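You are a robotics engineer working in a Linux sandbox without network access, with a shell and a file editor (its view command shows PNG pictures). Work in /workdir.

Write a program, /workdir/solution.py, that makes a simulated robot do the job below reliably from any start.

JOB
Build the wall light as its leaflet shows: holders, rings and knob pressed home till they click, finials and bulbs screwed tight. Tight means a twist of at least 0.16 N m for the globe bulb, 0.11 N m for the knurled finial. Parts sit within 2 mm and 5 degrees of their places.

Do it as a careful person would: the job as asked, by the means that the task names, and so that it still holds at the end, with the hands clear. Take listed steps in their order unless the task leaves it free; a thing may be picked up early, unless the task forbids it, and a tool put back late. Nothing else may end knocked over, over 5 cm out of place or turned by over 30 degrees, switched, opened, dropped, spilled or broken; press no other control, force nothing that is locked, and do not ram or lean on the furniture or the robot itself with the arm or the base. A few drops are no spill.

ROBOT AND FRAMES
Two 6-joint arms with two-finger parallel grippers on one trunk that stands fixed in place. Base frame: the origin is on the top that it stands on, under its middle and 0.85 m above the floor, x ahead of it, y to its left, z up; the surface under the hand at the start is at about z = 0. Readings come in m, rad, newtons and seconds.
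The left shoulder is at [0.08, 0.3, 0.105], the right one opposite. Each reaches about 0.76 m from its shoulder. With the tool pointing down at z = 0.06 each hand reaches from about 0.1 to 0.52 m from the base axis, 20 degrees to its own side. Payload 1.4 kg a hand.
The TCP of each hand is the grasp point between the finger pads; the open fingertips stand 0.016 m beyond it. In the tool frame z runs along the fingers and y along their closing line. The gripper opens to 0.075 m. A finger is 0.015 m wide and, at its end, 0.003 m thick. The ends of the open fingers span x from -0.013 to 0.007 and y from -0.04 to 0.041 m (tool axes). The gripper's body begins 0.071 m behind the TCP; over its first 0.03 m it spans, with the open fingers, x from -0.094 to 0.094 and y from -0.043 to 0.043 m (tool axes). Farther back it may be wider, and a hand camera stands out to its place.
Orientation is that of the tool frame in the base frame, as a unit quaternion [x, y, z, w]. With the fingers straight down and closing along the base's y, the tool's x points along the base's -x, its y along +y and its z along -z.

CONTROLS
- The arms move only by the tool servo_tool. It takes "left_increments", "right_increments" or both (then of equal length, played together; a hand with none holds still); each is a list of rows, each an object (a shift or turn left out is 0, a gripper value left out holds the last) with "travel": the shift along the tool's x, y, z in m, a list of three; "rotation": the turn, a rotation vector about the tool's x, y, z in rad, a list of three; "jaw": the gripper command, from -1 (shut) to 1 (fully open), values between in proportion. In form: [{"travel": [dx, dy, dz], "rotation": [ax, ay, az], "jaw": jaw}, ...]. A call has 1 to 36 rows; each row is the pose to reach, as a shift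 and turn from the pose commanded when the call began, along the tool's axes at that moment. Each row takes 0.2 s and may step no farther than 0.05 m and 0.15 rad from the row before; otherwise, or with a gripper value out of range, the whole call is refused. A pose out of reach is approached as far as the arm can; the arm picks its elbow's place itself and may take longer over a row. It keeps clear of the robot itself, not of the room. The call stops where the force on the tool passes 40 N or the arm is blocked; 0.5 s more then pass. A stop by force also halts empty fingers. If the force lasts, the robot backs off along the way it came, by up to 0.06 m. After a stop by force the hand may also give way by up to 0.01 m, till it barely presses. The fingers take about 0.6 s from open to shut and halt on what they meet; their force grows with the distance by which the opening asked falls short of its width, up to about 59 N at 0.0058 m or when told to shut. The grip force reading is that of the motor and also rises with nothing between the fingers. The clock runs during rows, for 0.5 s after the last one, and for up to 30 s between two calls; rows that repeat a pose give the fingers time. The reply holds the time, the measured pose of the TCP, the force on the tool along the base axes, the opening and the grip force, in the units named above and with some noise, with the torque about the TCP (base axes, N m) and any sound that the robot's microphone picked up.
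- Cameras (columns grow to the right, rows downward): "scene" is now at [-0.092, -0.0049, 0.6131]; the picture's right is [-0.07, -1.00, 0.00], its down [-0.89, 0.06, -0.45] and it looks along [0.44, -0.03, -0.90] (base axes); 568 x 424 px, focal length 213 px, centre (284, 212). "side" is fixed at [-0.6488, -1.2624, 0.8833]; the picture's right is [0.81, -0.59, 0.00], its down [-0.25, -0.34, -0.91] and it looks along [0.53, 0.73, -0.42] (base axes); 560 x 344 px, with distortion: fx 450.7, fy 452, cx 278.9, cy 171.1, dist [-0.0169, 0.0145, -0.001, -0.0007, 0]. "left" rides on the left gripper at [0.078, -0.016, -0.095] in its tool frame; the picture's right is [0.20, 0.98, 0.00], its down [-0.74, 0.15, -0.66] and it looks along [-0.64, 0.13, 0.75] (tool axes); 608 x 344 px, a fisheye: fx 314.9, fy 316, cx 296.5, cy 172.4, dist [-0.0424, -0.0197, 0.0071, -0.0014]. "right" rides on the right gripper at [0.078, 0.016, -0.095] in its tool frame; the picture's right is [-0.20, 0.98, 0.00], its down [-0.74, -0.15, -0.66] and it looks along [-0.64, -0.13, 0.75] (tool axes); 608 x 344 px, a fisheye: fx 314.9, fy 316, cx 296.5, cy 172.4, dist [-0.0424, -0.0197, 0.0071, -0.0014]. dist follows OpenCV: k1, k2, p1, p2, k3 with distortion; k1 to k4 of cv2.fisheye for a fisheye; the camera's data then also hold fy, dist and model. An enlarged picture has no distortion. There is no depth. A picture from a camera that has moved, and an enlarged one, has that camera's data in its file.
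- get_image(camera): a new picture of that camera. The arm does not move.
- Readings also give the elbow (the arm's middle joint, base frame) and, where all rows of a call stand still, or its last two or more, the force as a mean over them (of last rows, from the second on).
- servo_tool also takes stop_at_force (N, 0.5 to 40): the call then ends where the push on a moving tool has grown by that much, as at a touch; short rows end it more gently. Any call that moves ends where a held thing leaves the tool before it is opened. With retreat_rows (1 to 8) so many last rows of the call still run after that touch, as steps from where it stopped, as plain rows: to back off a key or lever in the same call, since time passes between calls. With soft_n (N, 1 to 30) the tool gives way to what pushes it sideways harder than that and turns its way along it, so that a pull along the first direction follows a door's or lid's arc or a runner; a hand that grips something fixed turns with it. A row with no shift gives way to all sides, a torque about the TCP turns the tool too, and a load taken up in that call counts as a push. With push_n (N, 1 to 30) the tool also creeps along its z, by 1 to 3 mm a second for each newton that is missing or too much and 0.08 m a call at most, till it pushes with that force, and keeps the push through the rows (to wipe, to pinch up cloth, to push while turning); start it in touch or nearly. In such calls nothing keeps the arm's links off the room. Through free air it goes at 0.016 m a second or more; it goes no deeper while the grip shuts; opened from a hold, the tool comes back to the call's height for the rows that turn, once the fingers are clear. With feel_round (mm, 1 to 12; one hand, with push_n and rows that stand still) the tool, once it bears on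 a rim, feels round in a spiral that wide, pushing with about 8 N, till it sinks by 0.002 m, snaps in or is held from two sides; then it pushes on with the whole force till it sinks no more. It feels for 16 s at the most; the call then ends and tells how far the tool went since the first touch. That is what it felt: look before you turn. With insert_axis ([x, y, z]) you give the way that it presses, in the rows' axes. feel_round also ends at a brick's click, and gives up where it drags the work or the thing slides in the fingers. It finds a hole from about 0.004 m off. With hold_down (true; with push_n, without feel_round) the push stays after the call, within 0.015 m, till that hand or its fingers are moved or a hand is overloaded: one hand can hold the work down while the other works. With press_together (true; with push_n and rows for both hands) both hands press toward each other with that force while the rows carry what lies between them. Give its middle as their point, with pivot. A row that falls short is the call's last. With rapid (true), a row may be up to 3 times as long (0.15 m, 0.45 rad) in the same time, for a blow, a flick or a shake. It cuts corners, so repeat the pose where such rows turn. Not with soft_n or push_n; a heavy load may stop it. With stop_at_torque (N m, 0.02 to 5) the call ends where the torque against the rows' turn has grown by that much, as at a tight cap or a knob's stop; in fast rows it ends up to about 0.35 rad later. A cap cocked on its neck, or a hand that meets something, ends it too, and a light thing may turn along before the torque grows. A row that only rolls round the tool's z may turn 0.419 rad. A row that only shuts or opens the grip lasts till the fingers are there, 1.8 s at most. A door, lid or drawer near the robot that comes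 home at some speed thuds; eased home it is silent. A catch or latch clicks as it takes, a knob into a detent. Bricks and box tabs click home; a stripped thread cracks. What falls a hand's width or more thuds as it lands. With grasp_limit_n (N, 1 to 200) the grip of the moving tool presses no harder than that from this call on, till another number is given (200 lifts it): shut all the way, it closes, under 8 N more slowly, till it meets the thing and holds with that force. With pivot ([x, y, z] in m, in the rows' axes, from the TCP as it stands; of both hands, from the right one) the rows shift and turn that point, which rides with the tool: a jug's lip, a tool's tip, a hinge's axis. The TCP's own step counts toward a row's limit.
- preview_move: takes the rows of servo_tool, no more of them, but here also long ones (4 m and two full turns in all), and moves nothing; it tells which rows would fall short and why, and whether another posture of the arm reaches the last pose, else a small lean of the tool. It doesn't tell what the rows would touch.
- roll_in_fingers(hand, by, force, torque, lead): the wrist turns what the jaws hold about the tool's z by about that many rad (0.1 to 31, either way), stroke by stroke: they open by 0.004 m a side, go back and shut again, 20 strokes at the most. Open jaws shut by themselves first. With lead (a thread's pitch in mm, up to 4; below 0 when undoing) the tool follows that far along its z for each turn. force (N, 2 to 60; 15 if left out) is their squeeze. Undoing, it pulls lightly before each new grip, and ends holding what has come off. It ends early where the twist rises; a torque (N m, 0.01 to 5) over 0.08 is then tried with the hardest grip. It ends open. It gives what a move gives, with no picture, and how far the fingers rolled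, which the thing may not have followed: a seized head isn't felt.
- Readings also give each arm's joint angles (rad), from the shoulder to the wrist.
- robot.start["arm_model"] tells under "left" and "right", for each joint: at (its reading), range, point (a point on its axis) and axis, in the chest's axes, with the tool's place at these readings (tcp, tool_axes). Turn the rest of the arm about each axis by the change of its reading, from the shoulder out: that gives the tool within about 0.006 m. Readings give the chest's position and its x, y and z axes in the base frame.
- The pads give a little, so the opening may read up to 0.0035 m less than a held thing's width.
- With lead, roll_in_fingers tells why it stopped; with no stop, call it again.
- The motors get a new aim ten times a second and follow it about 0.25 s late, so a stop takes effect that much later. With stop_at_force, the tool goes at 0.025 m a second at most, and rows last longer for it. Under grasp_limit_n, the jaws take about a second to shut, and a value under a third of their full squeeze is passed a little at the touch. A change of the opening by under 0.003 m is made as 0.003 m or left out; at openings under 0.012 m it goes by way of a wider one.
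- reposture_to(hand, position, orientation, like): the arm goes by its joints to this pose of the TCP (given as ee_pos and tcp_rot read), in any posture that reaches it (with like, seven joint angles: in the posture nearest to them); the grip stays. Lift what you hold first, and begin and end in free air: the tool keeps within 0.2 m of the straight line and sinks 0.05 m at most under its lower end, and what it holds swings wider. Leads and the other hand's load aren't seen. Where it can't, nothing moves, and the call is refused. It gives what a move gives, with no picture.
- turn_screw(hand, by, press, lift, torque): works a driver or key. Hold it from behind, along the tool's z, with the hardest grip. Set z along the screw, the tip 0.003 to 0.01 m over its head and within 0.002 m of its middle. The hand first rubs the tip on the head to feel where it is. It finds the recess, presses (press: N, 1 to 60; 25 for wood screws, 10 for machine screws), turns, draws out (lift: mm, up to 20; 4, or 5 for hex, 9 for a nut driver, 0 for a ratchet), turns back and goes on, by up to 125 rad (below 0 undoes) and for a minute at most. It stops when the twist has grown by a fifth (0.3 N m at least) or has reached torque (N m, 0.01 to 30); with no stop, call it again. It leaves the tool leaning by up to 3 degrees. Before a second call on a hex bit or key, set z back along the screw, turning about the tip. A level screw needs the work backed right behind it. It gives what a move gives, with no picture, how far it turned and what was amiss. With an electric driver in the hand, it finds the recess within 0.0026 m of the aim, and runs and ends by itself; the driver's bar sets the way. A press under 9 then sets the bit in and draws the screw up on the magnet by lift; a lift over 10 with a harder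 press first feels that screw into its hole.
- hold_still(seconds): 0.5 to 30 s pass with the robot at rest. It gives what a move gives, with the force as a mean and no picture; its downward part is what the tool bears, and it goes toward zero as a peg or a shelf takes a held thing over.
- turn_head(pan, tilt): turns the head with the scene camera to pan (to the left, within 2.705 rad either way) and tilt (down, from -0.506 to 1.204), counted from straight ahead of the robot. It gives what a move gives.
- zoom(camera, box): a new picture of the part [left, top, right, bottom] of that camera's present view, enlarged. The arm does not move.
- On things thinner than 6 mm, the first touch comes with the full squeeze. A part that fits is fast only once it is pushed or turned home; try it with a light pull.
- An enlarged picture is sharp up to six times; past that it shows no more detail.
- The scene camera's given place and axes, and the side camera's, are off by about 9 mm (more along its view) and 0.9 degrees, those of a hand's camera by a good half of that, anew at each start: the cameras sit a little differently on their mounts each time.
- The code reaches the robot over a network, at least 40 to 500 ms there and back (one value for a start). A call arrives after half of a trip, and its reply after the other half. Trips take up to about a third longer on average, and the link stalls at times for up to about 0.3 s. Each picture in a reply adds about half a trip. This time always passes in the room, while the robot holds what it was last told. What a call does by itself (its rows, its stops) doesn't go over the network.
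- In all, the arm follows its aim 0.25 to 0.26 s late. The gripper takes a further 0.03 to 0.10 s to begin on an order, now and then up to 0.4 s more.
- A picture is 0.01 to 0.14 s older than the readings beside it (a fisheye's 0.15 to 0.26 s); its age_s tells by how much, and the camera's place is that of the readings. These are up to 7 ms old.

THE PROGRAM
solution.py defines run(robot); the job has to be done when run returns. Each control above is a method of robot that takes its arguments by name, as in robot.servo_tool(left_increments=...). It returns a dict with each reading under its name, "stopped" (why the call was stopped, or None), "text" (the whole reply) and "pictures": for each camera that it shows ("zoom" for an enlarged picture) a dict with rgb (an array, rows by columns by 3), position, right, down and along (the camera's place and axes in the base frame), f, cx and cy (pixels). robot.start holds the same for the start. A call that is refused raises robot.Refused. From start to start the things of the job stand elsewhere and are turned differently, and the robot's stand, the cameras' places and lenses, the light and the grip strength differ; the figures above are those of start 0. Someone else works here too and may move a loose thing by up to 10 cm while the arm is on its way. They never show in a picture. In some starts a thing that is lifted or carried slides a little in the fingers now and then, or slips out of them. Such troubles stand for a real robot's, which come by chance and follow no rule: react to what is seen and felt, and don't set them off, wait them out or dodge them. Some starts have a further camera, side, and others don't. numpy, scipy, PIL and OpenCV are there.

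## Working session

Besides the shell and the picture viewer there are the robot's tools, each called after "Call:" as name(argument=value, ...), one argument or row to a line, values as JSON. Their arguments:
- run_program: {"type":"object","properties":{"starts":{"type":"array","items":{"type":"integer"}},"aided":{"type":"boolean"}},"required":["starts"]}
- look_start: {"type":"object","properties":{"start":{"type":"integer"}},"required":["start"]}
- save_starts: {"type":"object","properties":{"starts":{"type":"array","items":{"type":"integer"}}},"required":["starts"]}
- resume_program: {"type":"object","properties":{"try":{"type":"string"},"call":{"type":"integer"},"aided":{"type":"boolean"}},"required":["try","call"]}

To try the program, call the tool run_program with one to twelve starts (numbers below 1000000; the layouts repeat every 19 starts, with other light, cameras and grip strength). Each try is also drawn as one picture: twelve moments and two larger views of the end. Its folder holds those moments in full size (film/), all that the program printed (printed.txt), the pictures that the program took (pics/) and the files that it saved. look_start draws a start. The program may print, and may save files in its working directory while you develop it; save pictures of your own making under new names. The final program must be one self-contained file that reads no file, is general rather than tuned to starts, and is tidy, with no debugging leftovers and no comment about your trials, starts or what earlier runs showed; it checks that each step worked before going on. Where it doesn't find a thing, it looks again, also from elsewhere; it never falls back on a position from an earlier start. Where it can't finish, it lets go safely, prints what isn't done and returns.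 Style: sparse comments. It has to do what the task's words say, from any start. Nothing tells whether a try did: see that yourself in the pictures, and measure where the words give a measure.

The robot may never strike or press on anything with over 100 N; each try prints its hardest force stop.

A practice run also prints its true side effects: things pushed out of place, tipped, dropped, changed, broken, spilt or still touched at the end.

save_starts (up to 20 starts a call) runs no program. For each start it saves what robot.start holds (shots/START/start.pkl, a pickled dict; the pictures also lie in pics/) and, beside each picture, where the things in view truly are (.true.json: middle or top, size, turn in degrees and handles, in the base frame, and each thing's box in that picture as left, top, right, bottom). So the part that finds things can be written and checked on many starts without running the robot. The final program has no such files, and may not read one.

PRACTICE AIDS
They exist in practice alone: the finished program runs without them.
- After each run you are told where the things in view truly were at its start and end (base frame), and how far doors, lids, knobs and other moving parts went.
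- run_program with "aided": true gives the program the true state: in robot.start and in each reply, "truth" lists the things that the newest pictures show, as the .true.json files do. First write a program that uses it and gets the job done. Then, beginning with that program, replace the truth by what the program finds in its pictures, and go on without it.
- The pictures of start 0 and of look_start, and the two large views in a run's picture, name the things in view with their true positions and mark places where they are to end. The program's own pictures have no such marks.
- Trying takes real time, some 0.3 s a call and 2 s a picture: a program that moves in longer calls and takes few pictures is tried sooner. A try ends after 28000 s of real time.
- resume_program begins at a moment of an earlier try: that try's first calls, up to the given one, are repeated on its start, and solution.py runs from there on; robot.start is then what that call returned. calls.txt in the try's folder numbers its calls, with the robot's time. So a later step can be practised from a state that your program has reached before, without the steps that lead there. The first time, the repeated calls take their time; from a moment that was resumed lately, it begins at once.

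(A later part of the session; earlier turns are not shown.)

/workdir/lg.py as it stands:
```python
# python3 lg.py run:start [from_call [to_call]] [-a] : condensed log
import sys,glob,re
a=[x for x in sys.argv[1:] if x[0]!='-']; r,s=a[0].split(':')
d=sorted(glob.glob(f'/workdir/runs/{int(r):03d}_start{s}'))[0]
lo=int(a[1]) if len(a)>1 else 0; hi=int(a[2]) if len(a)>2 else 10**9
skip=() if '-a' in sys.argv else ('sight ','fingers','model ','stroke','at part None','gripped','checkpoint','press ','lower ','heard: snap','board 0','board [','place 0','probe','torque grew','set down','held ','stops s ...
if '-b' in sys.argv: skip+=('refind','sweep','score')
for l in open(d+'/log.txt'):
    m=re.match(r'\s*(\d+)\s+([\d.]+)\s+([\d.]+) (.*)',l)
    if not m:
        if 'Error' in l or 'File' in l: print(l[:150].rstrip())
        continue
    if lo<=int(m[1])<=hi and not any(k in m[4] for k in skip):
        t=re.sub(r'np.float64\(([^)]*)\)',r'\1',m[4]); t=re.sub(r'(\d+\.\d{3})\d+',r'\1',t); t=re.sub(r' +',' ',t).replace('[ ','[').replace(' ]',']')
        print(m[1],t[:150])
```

```bash
cd /workdir && python3 lg.py 37:66 221 -a | head -120; python3 lg.py 37:61 -a | grep -A32 "plan plate" | head -50
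```

```text
221 board 0.65 333 [-0.65 -0.01 -0.17 2.9 1.8 -2.4]
221 place 0.8 108 [-0.83 0.35 -0.8 -3.63 -10.17 0.]
221 DONE holder (0.08, 0.013) True
221 == checkpoint holder2 call 221
221 plan plate left direct cost 0.56 [411.18 484.07 13.2] lean 0 0.35 0.062 0.21 0.066 [308. 206.73 36.] 0.001
223 refind plate [0.85] [1.79 0.17 0.34] [-0. 0. 1.] True
230 at part None [-0.14 -0.06 3.09] [0.5 -0.2 1.1]
233 gripped 0.055 32.9 [0.21 0.21 0.6]
236 held plate 0.88 [0.58 0.16 0.44 -4.5 -4.24 4.3] 0.87 [0.57 0.18 0.49 -4.98 -4.74 4.48]
237 board 0.19 80 [-0.11 0.49 -0.4 0.31 0.92 2.38]
237 board 0.19 80 [-0.13 0.5 -0.35 0.22 0.87 2.45]
239 board 0.66 526 [-0.07 0.28 -0.11 1.88 2.68 1.44]
241 board 0.17 72 [0. -0.3 -0.15 0.02 0.42 -2.24]
247 wiggle [31.5 25.5] [1.41 -0.86 28.84] [1.1 0.4 2.5]
248 wiggle [28.84 32.5] [0.46 -0.13 30.9] [3.9 -2.4 -0.3]
251 held plate 0.89 [-0.26 -0.06 -0.07 2.58 -36.31 -1.58] 0.88 [-0.18 0.02 0.23 -1.26 -40.28 -0.38]
252 board 0.18 79 [-0.36 0.13 -0.34 0.2 0.78 2.65]
252 board 0.18 79 [-0.38 0.14 -0.31 0.16 0.76 2.78]
254 board 0.68 534 [-0.41 0.6 -0.39 2.83 3.11 2.58]
256 board 0.19 80 [-0.24 -0.16 -0.37 0.21 0.72 -2.02]
261 wiggle [31.5 25.5] [2.37 -0.97 28.38] [-2. 0.1 1.]
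262 wiggle [25.5 16.] [2.41 -1.43 26.17] [2.8 -0.6 8.9]
263 wiggle [26.17 32.5] [0.95 -0.6 31.53] [0. 0.1 -2.4]
266 held plate 0.44 [1.09 -0.12 -1.67 -0.37 -19.66 -9.9] 0.81 [-0.12 0.08 0.63 -3.1 -81.06 2.1]
267 board 0.19 83 [-0.23 0.47 -0.47 0.37 0.95 3.67]
267 board 0.19 83 [-0.27 0.5 -0.37 0.26 0.72 3.85]
269 board 0.67 535 [0.59 -0.02 -0.19 2.15 2.45 1.24]
271 board 0.18 81 [-0.74 0.46 -0.55 0.51 0.66 -1.02]
277 wiggle [31.5 25.5] [0.33 -1.05 29.6] [0.2 0.2 1.7]
278 wiggle [29.6 32.5] [0.41 -0.84 31.41] [1.1 -0.7 -2.]
281 held plate 0.90 [-0.65 0.06 0.24 6.15 -45.67 0.71] 0.89 [-0.64 0.07 0.37 2.81 -48.14 0.72]
285 set down [-0.63 1.21 5.47] [2.5 3.2 7.7]
286 release 0.068 0.067
287 plan plate left direct cost 0.33 [159.36 587.04 8.] lean 0 0.11 0.072 0.21 0.066 [307.55 207.12 36.] 0.001
289 refind plate [0.46] [0.39 -0.97 4.5] [-0. -0. 1.] True
291 plan plate left direct cost 0.66 [159.7 585.74 11.99] lean 0 0.18 0.072 0.21 0.066 [307.55 207.12 36.] 0.001
293 refind plate [0.46] [-0.66 0.7 1.51] [-0.01 -0. 1.] True
304 plan plate left direct cost 0.59 [159.07 586.45 14.37] lean -12 0.13 0.072 0.25 0.066 [307.55 207.12 36.] 0.001
306 refind plate [0.52] [0.65 -0.26 1.18] [-0.01 -0.01 1.] True
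313 at part None [-0.5 -0.61 0.11] [0.5 0.5 1.9]
314 gripped 0.055 30.3 [-0.45 -0.52 -0.56]
317 held plate 0.76 [0.22 0.05 -0.64 1.59 -34.22 4.85] 0.80 [0.21 0.11 -0.44 1.82 -40.58 5.6]
318 board 0.17 76 [-0.44 0.27 -0.49 0.43 0.96 5.31]
318 board 0.17 75 [-0.48 0.3 -0.39 0.35 0.61 5.65]
320 board 0.68 495 [-0.18 0.15 0.33 3.25 2.2 4.16]
322 board 0.17 76 [-1.3 -0.3 -0.48 0.38 0.63 -1.6]
328 wiggle [31.5 25.5] [-1.79 -0.8 33.43] [1.3 1.1 3.7]
329 wiggle [33.43 32.5] [1.66 -0.77 33.7] [2. -0.6 0.3]
332 held plate 0.77 [-0.2 0.14 0.42 2.7 5.3 2.28] 0.77 [-0.21 0.14 0.41 3.12 5.55 2.35]
333 board 0.16 73 [0.63 0.12 -0.28 0.3 0.76 -0.47]
333 board 0.16 73 [0.65 0.11 -0.32 0.28 0.81 -0.53]
335 board 0.67 491 [0.88 0.65 0.37 4.14 2.73 1.06]
337 board 0.17 75 [-0.86 -0.28 -0.51 0.48 0.72 -1.93]
344 wiggle [31.5 25.5] [-1.66 -1.2 32.68] [-0.2 1.1 2.9]
345 wiggle [32.68 32.5] [1.36 -0.5 32.94] [1.6 -0.5 0.3]
348 held plate 0.83 [0.09 0.02 -0.15 -1.18 18.24 -1.11] 0.82 [0.08 0. -0.23 0.88 19.62 -0.79]
349 board 0.17 78 [0.26 -0.34 -0.31 0.21 0.83 -0.52]
349 board 0.17 77 [0.28 -0.35 -0.34 0.27 0.79 -0.55]
351 board 0.66 520 [0.95 0.29 -0.01 3.32 2.23 2.]
353 board 0.16 73 [-0.82 0.11 -0.51 0.48 0.92 -2.28]
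359 wiggle [31.5 25.5] [2.4 -0.79 28.66] [0.9 -0.9 3.3]
360 wiggle [28.66 32.5] [1.76 -0.21 30.09] [1. -0.2 -2.9]
363 held plate 0.89 [0.08 -0. 0. 9.26 -31.08 3.67] 0.88 [0.08 0.01 0.09 6.78 -32.67 3.4]
367 set down [0.85 1.28 5.44] [3.2 3.5 9.]
368 release 0.068 0.068
369 plan plate left direct cost 0.95 [160.85 587.09 8.] lean -12 0.13 0.072 0.25 0.066 [306.7 206.94 36.] 0.001
371 refind plate [0.49] [-0.24 -1.02 4.85] [-0. -0. 1.] True
373 plan plate left direct cost 0.63 [159.88 584.99 13.26] lean 12 0.16 0.072 0.26 0.066 [306.7 206.94 36.] 0.001
375 refind plate [0.44] [0.88 1.21 2.59] [-0.01 -0. 1.] True
377 plan plate left direct cost 0.93 [161.27 585.77 12.43] lean -12 0.20 0.072 0.25 0.066 [306.7 206.94 36.] 0.001
379 refind plate [0.5] [-0.6 1.3 0.01] [-0. -0. 1.] True
390 plan plate left direct cost 0.75 [160.47 586.45 14.59] lean 12 0.28 0.072 0.26 0.066 [306.7 206.94 36.] 0.001
392 refind plate [0.48] [-1.03 0.46 -0.5] [-0.02 -0.01 1.] True
394 plan plate left direct cost 1.06 [161.25 586.29 10.62] lean 24 0.26 0.072 0.37 0.066 [306.7 206.94 36.] 0.001
396 refind plate [0.47] [-1.63 -0.12 5.6] [-0.01 -0. 1.] True
400 plan plate left cost 2.02 [160.28 589.3 10.22] lean -24 0.29 0.072 0.33 0.072 [100. 585.7 8.] 0.001
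402 refind plate [0.45] [-0.14 -1.36 -0.02] [-0. -0. 1.] True
433 TROUBLE no plate is to be found
433  bulb [453.4 122.3 23.4] axis [0.19 0.98 0.09] score 0.91 sharp 1568 
433  bulb [395.1 -197.1 56.6] axis [-0.02 0.01 1.] score 0.88 sharp 1487 
433  bulb [395.4 -113. 56.6] axis [-0.02 0.01 1.] score 0.92 sharp 1522 
433  finial [346.1 577.7 13.8] axis [-0.98 -0.17 0.07] score 0.78 sharp 1933 
433  finial [357.1 438.1 27.8] axis [0. -0. 1.] score 0.82 sharp 1884 
433  holder [385. 223.3 47.5] axis [0. 0. 1.] score 0.73 sharp 5575 fitted
433  holder [306.7 206.9 47.5] axis [0. 0. 1.] score 0.80 sharp 5609 fitted
433  holder [228.4 190.6 47.5] axis [0. 0. 1.] score 0.55 sharp 5604 fitted
433  knob [178.5 407.2 8.6] axis [-0. 0. 1.] score 1.00 sharp 1622 
433  ring [302.6 -5. 13.2] axis [0. 0. 1.] score 0.87 sharp 1729 
433  ring [317.8 -189.1 13.2] axis [0. 0. 1.] score 0.76 sharp 1575 
433  ring [331.3 -131.1 13.] axis [0. -0. 1.] score 0.76 sharp 1588 
433  rosette [299.8 474.9 9.] axis [0. 0. 1.] score 0.93 sharp 1790 
433  rosette [309.7 556.4 8.9] axis [0. 0. 1.] score 0.97 sharp 1581 
433  rosette [308.4 399. 10.2] axis [0. 0. 1.] score 1.00 sharp 1929 
433  shade [239.5 -28.3 11.1] axis [-0. 0. 1.] score 0.91 sharp 1802 
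433  shade [238.7 -116.6 11.6] axis [-0. 0. 1.] score 0.66 sharp 1698 
433  shade [238.6 -205.3 11.] axis [0. -0. 1.] score 0.83 sharp 1645 
434 left: ['1 x plate', '2 x finial', '3 x rosette', '3 x shade', '3 x ring', '3 x bulb', '1 x knob']
435 end
228 plan plate left direct cost 0.85 [399.11 605.49 14.45] lean 0 0.67 0.062 0.19 0.066 [284.42 287.97 36.] 0.001
230 refind plate [0.97] [0.35 0.79 -0.67] [-0. 0. 1.] True
234 at part None [-0.62 -0.87 -3.68] [-1.3 0.2 -0.4]
236 gripped 0.055 30.7 [0.05 0.45 3.58]
239 held plate 0.89 [0.75 -0.12 2.34 -0.95 4.52 -1.67] 0.91 [0.22 0.1 2.9 0.08 1.73 0.89]
240 board 0.19 86 [0.23 0.5 -0. 0.11 0.16 0.13]
240 board 0.19 86 [0.27 0.5 0. 0.03 0.2 0.09]
242 board 0.7 539 [-0.14 0.47 -0.15 -1.55 -0.12 0.87]
244 board 0.19 86 [0.45 -0.22 0.03 0.03 0.09 -1.01]
248 wiggle [31.5 25.5] [1.14 0.01 32.49] [2.7 -0.6 5.6]
249 wiggle [32.49 32.5] [-0.77 0.08 32.2] [0.9 0.1 -1.]
252 held plate 0.93 [0. 0.05 0.19 -1.32 -1.49 0.79] 0.93 [-0. 0.05 0.2 -1.39 -1.55 0.81]
253 board 0.19 85 [0.29 0.17 0.06 -0.02 -1.18 1.76]
253 board 0.19 85 [0.33 0.17 0.06 -0.05 -1.16 1.8]
255 board 0.69 510 [-0.66 0.23 0.04 -2.34 0.85 0.98]
257 board 0.21 93 [0.65 -0.36 -0.23 0.15 0.25 -0.78]
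261 wiggle [31.5 25.5] [-0.03 0.04 25.02] [2.3 -0.6 -0.2]
262 wiggle [25.5 16.] [0.3 0.24 17.1] [0.8 -0.3 -1.3]
263 wiggle [16. 6.5] [0.18 0.42 13.58] [0.7 -1. 6.8]
264 wiggle [13.58 32.5] [-0.86 0.5 31.18] [0.2 -0.4 -2.6]
267 held plate 0.91 [-0.07 0.14 0.23 2.14 3.28 1.16] 0.92 [-0.09 0.14 0.24 2.28 3.36 1.21]
268 board 0.19 82 [0.24 0.42 -0.14 0.14 -0.56 -0.27]
268 board 0.19 82 [0.29 0.42 -0.14 0.08 -0.42 -0.39]
270 board 0.71 512 [-0.52 0.23 -0.18 -2.84 0.89 0.06]
272 board 0.2 90 [0.42 -0.31 0.11 -0.07 0.53 -0.88]
275 wiggle [31.5 25.5] [-0.55 0.66 24.48] [1.8 -0.1 -1.1]
276 wiggle [25.5 16.] [-0.31 0.45 16.55] [0.1 0.4 -0.2]
277 wiggle [16. 6.5] [0.26 0.44 6.87] [1.6 -0.8 0.2]
278 wiggle [6.5 -3.] [0.09 0.43 0.25] [1.1 -0.7 3.9]
280 release 0.068 0.067
282 board 0.78 348 [0.22 -0.23 -0.18 -3.48 0.56 1.43]
282 place 0.83 215 [-0.31 -0.07 1.04 -0.64 -7.29 0.]
282 DONE plate (0.0, 0.013) True
```

```bash
cd /workdir && cat src/d_arm.py
```

```text
# -------------------------------------------------------------------- arms

class Trouble(Exception):
    pass


def fisheye_pixel(lens, d):
    r = math.hypot(d[0], d[1]) + 1e-9
    a = math.atan2(r, d[2])
    a *= 1 + sum(k * a ** (2 * i + 2) for i, k in enumerate(lens['dist']))
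    return vec(lens['f'] * a * d[0] / r + lens['cx'], lens['fy'] * a * d[1] / r + lens['cy'])


class Arm:
    """Moves one arm in true coordinates; its reading errors are learnt with its own camera."""
    PLAY = vec(2.6, 0.7, 0.5, 0.7, 0.8, 1.2) * 1e-3
    DRAG = vec(4, 6, 7.5, 5.5, 5, 5) * 1e-3
    STIFF = vec(80, 80, 80, 10, 10, 10)
    # joint offsets, sag per N m, the mount's twist and the camera's twist
    USUAL = np.r_[np.zeros(6), 0, 6e-4, 1.5e-3, 4.5e-3, 0.011, 0, 0, 0, -0.004, 0, -0.014, 0, np.zeros(6)]
    DOUBT = np.r_[0.012, 0.012, 0.016, 0.05, 0.035, 0.04, 1e-6, 4e-4, 1.5e-3, 2e-3, 3e-3, 1e-6,
                  0.015, 0.011, 0.005, 0.007, 0.009, 0.01, 0.004, 0.004, 0.006, 0.006, 0.006, 0.004]

    def __init__(self, robot, name):
        self.robot, self.name = robot, name
        self.chain = Chain(robot.start['arm_model'][name], vec(*robot.start['chest position']))
        self.lens = robot.start['pictures'][name]
        self.body = Space([rod(0 * EZ, vec(*robot.start['pictures']['scene']['position']), 0.03), drum(np.eye(4), 0.06, 0, 0.04),
                           *(s for k in (1, -1) for s in mount_solids(shift(*self.chain.base[:2] * (1, k)), 0.007))])
        self.q, self.slack, self.bias = None, np.zeros(6), np.zeros(6)
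        self.held, self.hold, self.gap, self.clicked, self.refused = None, None, 0.075, False, []
        self.note(robot.start)
        self.command = self.chain.fk(self.q)
        self.plain_eye = inv(self.command) @ camera_pose(self.lens)
        self.forget()

    def forget(self):
        self.sights, self.cov, self.wood = [], np.diag(self.DOUBT ** 2), WOOD
        self.adopt(self.USUAL.copy())

    def adopt(self, x):
        self.x = x
        self.mount = pose(p=self.chain.base) @ twist(x[12:18]) @ pose(p=-self.chain.base)
        self.unmount, self.eye = inv(self.mount), twist(x[18:]) @ self.plain_eye
        self.foot = shift(*apply(self.mount, self.chain.base)[:2])

    def note(self, reply):
        get = lambda key: reply[f'{self.name}_{key}']
        q = self.chain.ik(pose(Rotation.from_quat(get('tcp_rot')).as_matrix(), get('ee_pos')))
        self.moved_to(vec(*get('joint angles'))[self.chain.used] if q is None else q)
        self.reply, self.opening = reply, get('opening')
        self.force, self.torque = vec(*get('ft_force')), vec(*get('ft_torque'))

    def moved_to(self, q):
        if self.q is not None:
            self.slack = np.clip(self.slack + (q - self.q) / (self.PLAY + 0.001), -1, 1)
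        self.q = q

    def bent(self, q, slack=0.0):
        return q + self.x[:6] + self.x[6:12] * self.chain.weight(q) - self.PLAY * slack

    def pose_at(self, q, slack=0.0):
        return self.mount @ self.chain.fk(self.bent(q, slack))

    @property
    def tool(self):
        return self.pose_at(self.q, self.slack)

    def solve(self, T, margin=0.03):
        """The joint readings at which the tool is truly at T, or None."""
        q = self.chain.ik(self.unmount @ T)
        if q is None or self.chain.margin(q - self.x[:6]) < margin - 0.02:
            return None
        q = q - self.x[:6]
        q = q - self.x[6:12] * self.chain.weight(q)
        return q if self.chain.margin(q) >= margin else None

    def sensitivity(self, q, slack=0.0):
        """The camera's pose and its twist, about the origin, for each number of the model."""
        points, axes, T = self.chain.axes(self.bent(q, slack))
        joints = adjoint(self.mount) @ np.c_[np.cross(points, axes), axes].T
        T = self.mount @ T
        return T @ self.eye, np.c_[joints, joints * self.chain.weight(q),
                                   adjoint(self.mount @ pose(p=self.chain.base)), adjoint(T)]

    def learn(self, fit, T=None):
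        """Refits the model with one more sight of a thing at T, or of the fingers."""
        floor = vec(4, 4, 4, 30, 20, 15) * 1e-4 if T is not None else vec(4, 2, 5, 20, 20, 20) * 1e-4
        weight = np.linalg.inv(4 * np.linalg.inv(fit.info + np.eye(6)) + np.diag(floor ** 2))
        self.sights.append((fit.view.q, fit.view.slack, fit.C, T, weight))
        for _ in range(3):
            H, b = np.diag(self.DOUBT ** -2.0), (self.USUAL - self.x) / self.DOUBT ** 2
            for q, slack, C, T, weight in self.sights:
                if T is None:
                    error, A = untwist(self.eye @ C), np.eye(6, 24, 18)
                else:
                    camera, A = self.sensitivity(q, slack)
                    error, A = untwist(inv(T) @ camera @ C), adjoint(inv(T)) @ A
                H, b = H + A.T @ weight @ A, b - A.T @ weight @ error
            self.cov = np.linalg.inv(H)
            self.adopt(self.x + self.cov @ b)

    def look(self, point, radius):
        """An enlarged picture of the ball round point, with the fingers masked."""
        d = apply(inv(self.tool @ self.eye), point)
        centre = np.clip(fisheye_pixel(self.lens, d), (12, 4), (596, 340))
        half = min(max(self.lens['f'] * math.atan(radius / norm(d)), 50), 210)
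        size = np.minimum((half, 0.6 * half), np.minimum(centre, vec(608, 344) - centre))
        box = [int(round(v)) for v in np.r_[centre - size, centre + size]]
        view = View(self.robot.zoom(camera=self.name, box=box)['pictures']['zoom'])
        q = self.chain.ik(view.told @ inv(self.plain_eye))
        if q is not None:
            self.moved_to(q)
        view.q, view.slack, view.wood = self.q, self.slack, self.wood
        view.T, A = self.sensitivity(self.q, self.slack)
        repeat = adjoint(self.tool) * vec(4, 4, 4, 15, 15, 15) * 1e-4
        view.cov = A @ self.cov @ A.T + repeat @ repeat.T
        for corners in finger_hulls(self.opening):
            view.block(apply(view.T @ inv(self.eye), corners))
        return view

    @property
    def empty(self):
        return self.opening < self.held.kind.span(self.hold) - 0.007

    def load(self):
        """Points of what the fingers hold, in the tool's frame, as balls of no size."""
        if self.held:
            return np.c_[apply(self.hold, self.held.kind.rim), np.zeros(len(self.held.kind.rim))]

    def rows(self, poses, **jaw):
        moves = [untwist(inv(self.command) @ T).round(7).tolist() for T in poses]
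        return {self.name + '_increments': [dict(travel=v[:3], rotation=v[3:], **jaw) for v in moves]}

    def allows(self, path):
        """Would the robot's own guard let the arm run through these joint waypoints?"""
        poses = self.spaced([q + self.bias for q in path], 0.04)
        try:
            return 'would meet' not in self.robot.preview_move(**self.rows(poses[::-1 - len(poses) // 36][::-1]))['text']
        except self.robot.Refused:
            return True

    def play(self, poses, gap=None, **options):
        """Plays commanded poses, given as the arm reads them; tells why it stopped, if it did."""
        if gap is not None:
            self.gap = min(max(gap, 0.0), 0.075)
        for first in range(0, len(poses), 36):
            batch, jaw = poses[first:first + 36], {} if gap is None else {'jaw': self.gap / 0.0375 - 1}
            reply = self.robot.servo_tool(**self.rows(batch, **jaw), **options)
            self.command = batch[-1]
            self.note(reply)
            self.clicked |= any(sound in reply['text'].lower() for sound in ('snap', 'click'))
            stopped = reply['stopped'] or ('out of reach' if 'out of reach' in reply['text'] else None)
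            if stopped:
                self.relax()
                return stopped
        return None

    def relax(self):
        """Commands the pose that the arm is in."""
        self.command = self.chain.fk(self.q + self.bias)
        try:
            self.note(self.robot.reposture_to(hand=self.name, position=self.command[:3, 3].tolist(), orientation=Rotation
                                              .from_matrix(self.command[:3, :3]).as_quat().tolist()))
        except self.robot.Refused:
            pass

    def spaced(self, path, pace, turn=0.14):
        """Rows along joint waypoints, easing in and out."""
        path = [self.chain.ik(self.command)] + list(path)
        fine = np.array([path[0]] + [a + (b - a) * s for a, b in zip(path, path[1:])
                                     for s in np.linspace(0, 1, 2 + int(abs(b - a).max() / 0.02))[1:]])
        poses = [self.chain.fk(q) for q in fine]
        steps = [max(norm(B[:3, 3] - A[:3, 3]) / pace, norm(rot_of(A, B)) / turn) for A, B in zip(poses, poses[1:])]
        done = np.r_[0, np.cumsum(steps)] + 1e-9 * np.arange(len(poses))
        widths = [0.5] + [1] * math.ceil(done[-1] - 1.4) + [0.6, 0.3] if done[-1] > 1.4 else [1] * math.ceil(done[-1])
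        marks = np.cumsum(widths) / sum(widths) * done[-1]
        return [self.chain.fk([np.interp(m, done, column) for column in fine.T]) for m in marks]

    def follow(self, path, rest=1, **options):
        """Runs through joint waypoints, leading the last one by the joints' drag."""
        last = path[-1] - ([self.q] + path)[-2]
        way = np.where(abs(last) > 0.03, np.sign(last), 0)
        self.slack = np.where(way, way, self.slack)
        rows = self.spaced(path[:-1] + [path[-1] + self.bias + self.DRAG * way], 0.04)
        stopped = self.play(rows + rows[-1:] * rest, **options)
        return stopped or self.arrived(path[-1], way, 0.7)

    def arrived(self, goal, way, gain):
        """Learns the sag from a move through free air, unless something has held the arm back."""
        if abs(goal - self.q).max() > 0.06:
            self.relax()
            return 'held back'
        self.bias = (self.bias + gain * abs(way) * (goal - self.q)).clip(-0.04, 0.04)
        return None

    def glide(self, *poses, pace=0.012, turn=0.14, push=0.0, free=True, rest=1, **options):
        """Moves in straight lines through true poses, leading each joint by its drag; push presses down at the end."""
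        start, at, path, way = self.tool, self.q, [], np.zeros(6)
        for goal in poses:
            count = 1 + int(max(norm(goal[:3, 3] - start[:3, 3]) / 0.008, norm(rot_of(start, goal)) / 0.06))
            for k in range(count):
                want = self.solve(blend(start, goal, (k + 1) / count), 0.0)
                if want is None:
                    return 'out of reach'
                want = want + self.PLAY * self.slack
                want = want + self.PLAY * (np.clip(self.slack + (want - self.q) / 0.001, -1, 1) - self.slack)
                way = np.where(abs(want - at) > 0.0008, np.sign(want - at), 0)
                path.append(want + self.bias + self.DRAG * way)
                at = np.where(way, want, at)
            start = goal
        if push:
            path.append(path[-1] + self.pressing(want, push))
        rows = self.spaced(path, pace, turn)
        stopped = self.play(rows + rows[-1:] * rest, **options)
        return stopped or (self.arrived(want, way, 0.6) if free else None)

    def pressing(self, q, force):
        """How far beyond q the joints are to be commanded to press down with this force."""
        return -force * self.chain.jacobian(q)[2] / self.STIFF

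    def settle(self, T, tolerance, point=0 * EZ, tries=4):
        """Brings a point of the tool to within tolerance, sideways, of where it is at T."""
        for _ in range(tries):
            off = apply(self.tool, point) - apply(T, point)
            if norm(off[:2]) < tolerance and abs(off[2]) < 0.0015 and norm(rot_of(self.tool, T)) < 0.008:
                break
            self.glide(T, rest=0)

    def grip(self, squeeze):
        self.play([self.command] * 2, 0.0, grasp_limit_n=squeeze)

    def open(self, gap):
        if abs(gap - self.gap) > 0.002:
            self.play([self.command], gap)
```

```bash
cd /workdir && sed -n 1,175p src/c_parts.py
```

```text
# ------------------------------------------------------------------- parts

MM = 0.001
SEATS, STUDS, SHAFT = [(x, 0.013) for x in (-0.08, 0.0, 0.08)], [(x, 0.013) for x in (-0.04, 0.04)], (0.0, -0.033)
TRAY_FLOOR, SLAB_TOP, SEAT_FLOOR, SEAT_TOP, SHAFT_TOP = 0.005, 0.02, 0.0225, 0.032, 0.0345
BOX_TOP, PLATE_TOP, STUD_TOP, HOLDER_TOP = 0.041, 0.044, 0.053, 0.0728


def mm(*v):
    return np.array(v, float) * MM


def board_shape(covered=False):
    s = Shape().block(mm(-135, -50, 4), mm(135, 50, 18)).block(mm(-133, -48, 2), mm(133, 48, 20))
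    for e in (-75, -45, -15, 15, 45, 75):
        out, up = 0.002 * math.cos(e * RAD), 0.002 * math.sin(e * RAD)
        s.oblong(0.133 + out, 0.048 + out, (0.018 if e > 0 else 0.004) + up, -GREEN, trim=0.006,
                 between=((e - 15) * RAD, (e + 15) * RAD))
    s.circle(0.0138, 0.0218, GREEN, SHAFT).oblong(0.116, 0.024, 0.0204, BLUE, 0.013)
    if covered:
        return s.block(mm(-116, -11, 0), mm(116, 37, 41))
    s.oblong(0.116, 0.024, BOX_TOP, BLUE, 0.013).oblong(0.113, 0.021, BOX_TOP, -BLUE, 0.013)
    for y in (-9.5, 35.5):
        s.block(mm(-116, y - 1.5, 0), mm(116, y + 1.5, 41))
    for x in (-114.5, 114.5):
        s.block(mm(x - 1.5, -11, 0), mm(x + 1.5, 37, 41))
    for at in SEATS:
        s.circle(0.016, SEAT_TOP, -GREY, at).circle(0.0132, SEAT_TOP, GREY, at).tube(0.0132, 0.016, 0, SEAT_TOP, at)
        s.circle(0.0078, SEAT_FLOOR, WARM, at, 32).circle(0.0051, SEAT_FLOOR, -WARM, at, 24)
    return s


def finger_shape(gap):
    s = Shape()
    for k in (-1, 1):
        p = lambda x, y, z: (x * MM, k * (y * MM + gap / 2), z * MM)
        s.line(p(6, 2.94, 12.8), p(5.9, 7.63, -13.2), -k * EY, -GREY, 0.0011)
        s.line(p(5.9, 7.63, -13.2), p(5.9, 19.2, -40.8), -k * EY, -GREY, 0.0011)
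        s.line(p(6, -0.28, 12.8), p(4.7, 2.16, -40.8), k * EY, -GREY, 0.0013, k * EY)
        s.line(p(5, -0.28, 13.8), p(-7.3, -0.41, 10.9), k * EY, -GREY, 0.0011, -k * EY)
        s.line(p(-7.3, -0.41, 10.9), p(-49.5, 2.42, -30.8), k * EY, -GREY, 0.002, -k * EY)
        s.line(p(6, 0.2, 13.8), p(6, 2.4, 13.8), -EZ, -GREY, 0.0003)
    return s


def finger_hulls(gap):
    """The corners of convex pieces that cover the fingers."""
    levels = [(15, -9, -1.2, 3.8), (-13, -33, -0.2, 8.6), (-60, -80, 1.5, 29)]
    return [np.array([(x * MM, k * (y * MM + gap / 2), z * MM) for z, back, inner, outer in levels[i:i + 2]
                      for x in (back, 6.5) for y in (inner, outer)]) for i in (0, 1) for k in (-1, 1)]


class Kind:
    """A round part: z runs up its axis from its foot and drums (r, low, high) bound it. It is taken at the height
    grip, where it is width wide, with the fingertips one of the depths beyond that."""

    def __init__(self, name, count, tint, shape, drums, grip, width, depths, bore=0.0, lies=(), squeeze=30):
        self.name, self.count, self.tint, self.squeeze, self.lies = name, count, tint, squeeze, lies
        self.shape = self.outside = shape
        self.drums, self.depths, (self.grip, self.width, self.bore) = mm(*drums), mm(*depths), mm(grip, width, bore)
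        self.radius, self.height = self.drums[:, 0].max(), self.drums[:, 2].max()
        self.middle = self.grip if name in ('bulb', 'finial') else self.height / 2
        around = np.array([heading(a) for a in np.arange(16) * math.pi / 8])
        self.rim = np.concatenate([r * around + EZ * z for r, low, high in self.drums for z in (low, high)])
        self.flesh = ((self.radius + self.bore) / 2 * around + EZ * self.height * 0.7 if bore else
                      np.concatenate([0.4 * r * around[::4] + EZ * (low + s * (high - low))
                                      for r, low, high in self.drums for s in (0.3, 0.7) if r > 0.5 * self.radius]))

    def resting(self, xy, floor, tilt=0.0, yaw=0.0):
        """Its pose on a floor, with its middle over xy."""
        T = along_axis(heading(yaw) * math.sin(tilt) + EZ * math.cos(tilt), (*xy, 0)) @ shift(z=-self.middle)
        return shift(z=floor - apply(T, self.rim)[:, 2].min()) @ T

    def centre(self, T):
        return apply(T, EZ * self.middle)

    def span(self, hold):
        """How wide it is between the fingers, where it is at hold in the tool's frame."""
        return self.height if abs(hold[1, 2]) > 0.9 else self.width

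    def spread(self, T, side, up, turn, tilt):
        """Twists for a shift, a turn about the vertical and a tilt, all about its middle."""
        return adjoint(inv(T) @ pose(p=self.centre(T))) * vec(side, side, up, tilt, tilt, turn)


def bulb_shape(cue):
    a = np.linspace(-1.03, math.pi / 2, 12)
    s = Shape().outline(mm((7.9, 17), (12.3, 29.4)), cue).outline(np.c_[0.024 * np.cos(a), 0.05 + 0.024 * np.sin(a)], cue)
    s.circle(0.0079, 0.017, ANY, n=30, side=1).outline(mm((0, 1), (7.7, 1), (7.7, 17)), ANY, step=0.0028)
    return s.ball(0.0238, 0.05).tube(0, 0.0079, 0.001, 0.03)


def plate_shape():
    s = Shape().oblong(0.12, 0.028, 0.016, ANY).block(mm(-120, -28, 0), mm(120, 28, 16))
    for x in (-0.08, 0, 0.08):
        s.circle(0.0131, 0.016, ANY, (x, 0), 60)
    return s.circle(0.0032, 0.016, ANY, (-0.04, 0), 16).circle(0.0032, 0.016, ANY, (0.04, 0), 16)


HOLDER = Kind('holder', 3, 'white', Shape().outline(mm((0, 0), (10.8, 0), (12.5, 1.7), (12.5, 50.6), (0, 50.6)), BLUE)
              .circle(0.0088, 0.0497, -BLUE, n=36, face=1).tube(0, 0.0125, 0.0017, 0.0497),
              [(12.5, 0, 50.6)], 38, 25, (10, 7, 4), lies=(90,))
FINIAL = Kind('finial', 2, 'shiny', Shape().outline(mm((0, 0), (6.9, 0), (6.9, 10), (4.9, 10), (4.9, 19.2), (8.85, 19.6),
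                                                       (8.85, 30), (6.7, 32), (0, 32)), WARM, step=0.0008)
              .circle(0.00885, 0.03, ANY, n=40, side=1).tube(0, 0.0069, 0, 0.01).tube(0, 0.0049, 0, 0.032)
              .tube(0, 0.0088, 0.02, 0.03), [(7, 0, 10), (5, 10, 19), (9, 19, 32)], 25, 17.7, (6, 4, 2.5), lies=(84,))
ROSETTE = Kind('rosette', 3, 'shiny', Shape().outline(mm((0, 0), (21.95, 0), (21.95, 8.7), (19.1, 11.9), (0, 11.9)), WARM)
               .circle(0.02195, 0.0087, ANY, n=80, side=1).circle(0.0131, 0.0119, ANY, n=60, face=1)
               .tube(0.0131, 0.02195, 0, 0.0087), [(22, 0, 12)], 5.5, 44, (3.5, 2, 0.5), bore=13.1)
SHADE = Kind('shade', 3, 'amber', Shape().outline(mm((0, 0), (25, 0), (29, 13.2), (0, 13.2)), ORANGE)
             .circle(0.0132, 0, -ORANGE, n=60, side=-1).circle(0.0132, 0.002, -ORANGE, n=60, side=1),
             [(26.2, 0, 5), (27.7, 5, 10), (29, 10, 14)], 12, 58, (8, 6, 4), bore=13.2, squeeze=14)
RING = Kind('ring', 3, 'black', Shape().outline(mm((0, 0), (16.85, 0), (16.85, 15.8), (0, 15.8)), -GREY)
            .circle(0.0128, 0.0158, ANY, n=60, face=1).circle(0.01685, 0.0158, ANY, n=70, side=1)
            .tube(0.0128, 0.01685, 0, 0.0158), [(17, 0, 16)], 11, 33.7, (4.5, 3, 1.5), bore=12.8)
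BULB = Kind('bulb', 3, 'white', bulb_shape(BLUE), [(8, 0, 17), (11, 17, 28), (18, 29, 66), (22.5, 41.5, 58.5), (24, 49, 51),
                                                   (9, 60, 73)], 50, 48, (13, 9, 6), lies=(71, 90), squeeze=18)
KNOB = Kind('knob', 1, 'black', Shape().outline(mm((0, 0), (10.9, 0), (10.9, 16.7), (9.8, 18), (0, 18)), -GREY, step=0.0008)
            .circle(0.0109, 0.0167, ANY, n=50, side=1).tube(0, 0.0108, 0, 0.0167), [(11, 0, 18)], 11, 21.8, (6, 4, 2),
            lies=(90,))
PLATE = Kind('plate', 1, None, plate_shape(), [(28, 0, 16)], 10, 56, (6, 4), squeeze=35)
CUP = Shape().circle(0.0118, 0.0153, GREY, n=60, side=1).circle(0.0089, 0.0153, -GREY, n=50).tube(0.0089, 0.0118, 0, 0.0153)
SHADE.outside = Shape().outline(mm((25, 0), (29, 13.2), (0, 13.2)), ORANGE).tube(0.0132, 0.025, 0, 0.002).tube(0.025, 0.026, 0, 0.012)
BULB.outside = bulb_shape(ANY)
HOLDER.flesh = np.array([0.011 * heading(a) + EZ * z for a in range(6) for z in (0.012, 0.025, 0.038)])
PLATE.rim = mm(*[(x, y, z) for x in range(-120, 121, 15) for y in (-28, 28) for z in (0, 16)])
ROUND_KINDS = SHADE, BULB, RING, ROSETTE, HOLDER, FINIAL, KNOB
BOARD = board_shape()
# tilts in degrees, and into how many directions each is tried
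TUMBLES = (0, 1), (22, 6), (45, 10), (68, 14), (90, 16), (112, 14), (135, 10), (158, 6), (180, 1)
# half sizes and posts (x, y, radius, height) of the tray with the pegs and the tray with the cups
TRAYS = [(mm(125, 135), mm((29, -40, 2, 9), (29, 40, 2, 9))), (mm(125, 125), mm(*[(79, y, 12, 16) for y in (-84, 0, 84)]))]


def share(view, tint, points):
    uv = view.project(points)
    ij = uv[view.usable(uv)].round().astype(int)
    return view.tint(tint)[ij[:, 1], ij[:, 0]].mean() if len(ij) else 0.0


def silhouette(view, kind, T):
    return cv2.convexHull(view.project(apply(T, kind.rim)).clip(-4000, 4000).astype(np.int32))


def colour_score(view, kind, T):
    """Is the part's colour there, and does it end where the part does?"""
    if not kind.tint:
        return 1.0
    centre = kind.centre(T)
    sight = unit(centre - view.T[:3, 3])
    flat = apply(T, kind.rim) - centre
    flat -= np.outer(flat @ sight, sight)
    ways = apply(along_axis(sight, 0), [heading(a) for a in np.arange(24) * math.pi / 12])
    halo = centre + ways * ((ways @ flat.T).max(1) + 0.004)[:, None]
    inside, outside = share(view, kind.tint, apply(T, kind.flesh)), share(view, kind.tint, halo)
    return min(1, 0.2 + 1.3 * inside) * min(1, 1.25 - outside)


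def slide(view, shape, T, reach):
    """The best edge score of a shape near T, and the picture shift that gives it."""
    trace = Trace(view, shape, inv(view.T) @ T, clip=False)
    pick = np.linspace(0, len(trace.uv) - 1, 70).astype(int)
    ways = np.round(np.arctan2(trace.normal[pick, 1], trace.normal[pick, 0]) / (math.pi / 8)).astype(int) % 16
    n = int(reach / 2) + 1
    total = np.zeros((2 * n + 1, 2 * n + 1), np.int32)
    for (u, v), way, cue in zip(((trace.uv[pick] + 1) / 2).astype(int) - n, ways, trace.cues[pick]):
        patch = view.response(cue, 2)[way, max(v, 0):max(0, v + 2 * n + 1), max(u, 0):max(0, u + 2 * n + 1)]
        total[max(-v, 0):max(-v, 0) + patch.shape[0], max(-u, 0):max(-u, 0) + patch.shape[1]] += patch
    v, u = np.unravel_index(cv2.blur(total, (2, 2)).argmax(), total.shape)
    return total[v, u] / (255 * len(pick)), 2 * vec(u - n - 0.5, v - n - 0.5)


def mouth_end(view, T):
```

```bash
cd /workdir && cat t_v2.py && python3 t_v2.py 37:65 257 264 3 0.8 && ls runs/037_start65 | head -5
```

```text
exec(open('/workdir/dv.py').read())
d=rundir(sys.argv[1]); lo,hi=int(sys.argv[2]),int(sys.argv[3])
cols=int(sys.argv[4]) if len(sys.argv)>4 else 4; k=float(sys.argv[5]) if len(sys.argv)>5 else .5
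ims=[]
for f in sorted(glob.glob(d+'/view*.pkl')):
    x=pickle.load(open(f,'rb'))
    if lo<=x['call']<=hi: ims.append(shown(vload(d,x['n']),k))
tile(ims,'/workdir/tmp/a.png',cols); print(len(ims))
4
calls.txt
ck_holder0.pkl
ck_holder1.pkl
ck_holder2.pkl
ck_survey.pkl
```

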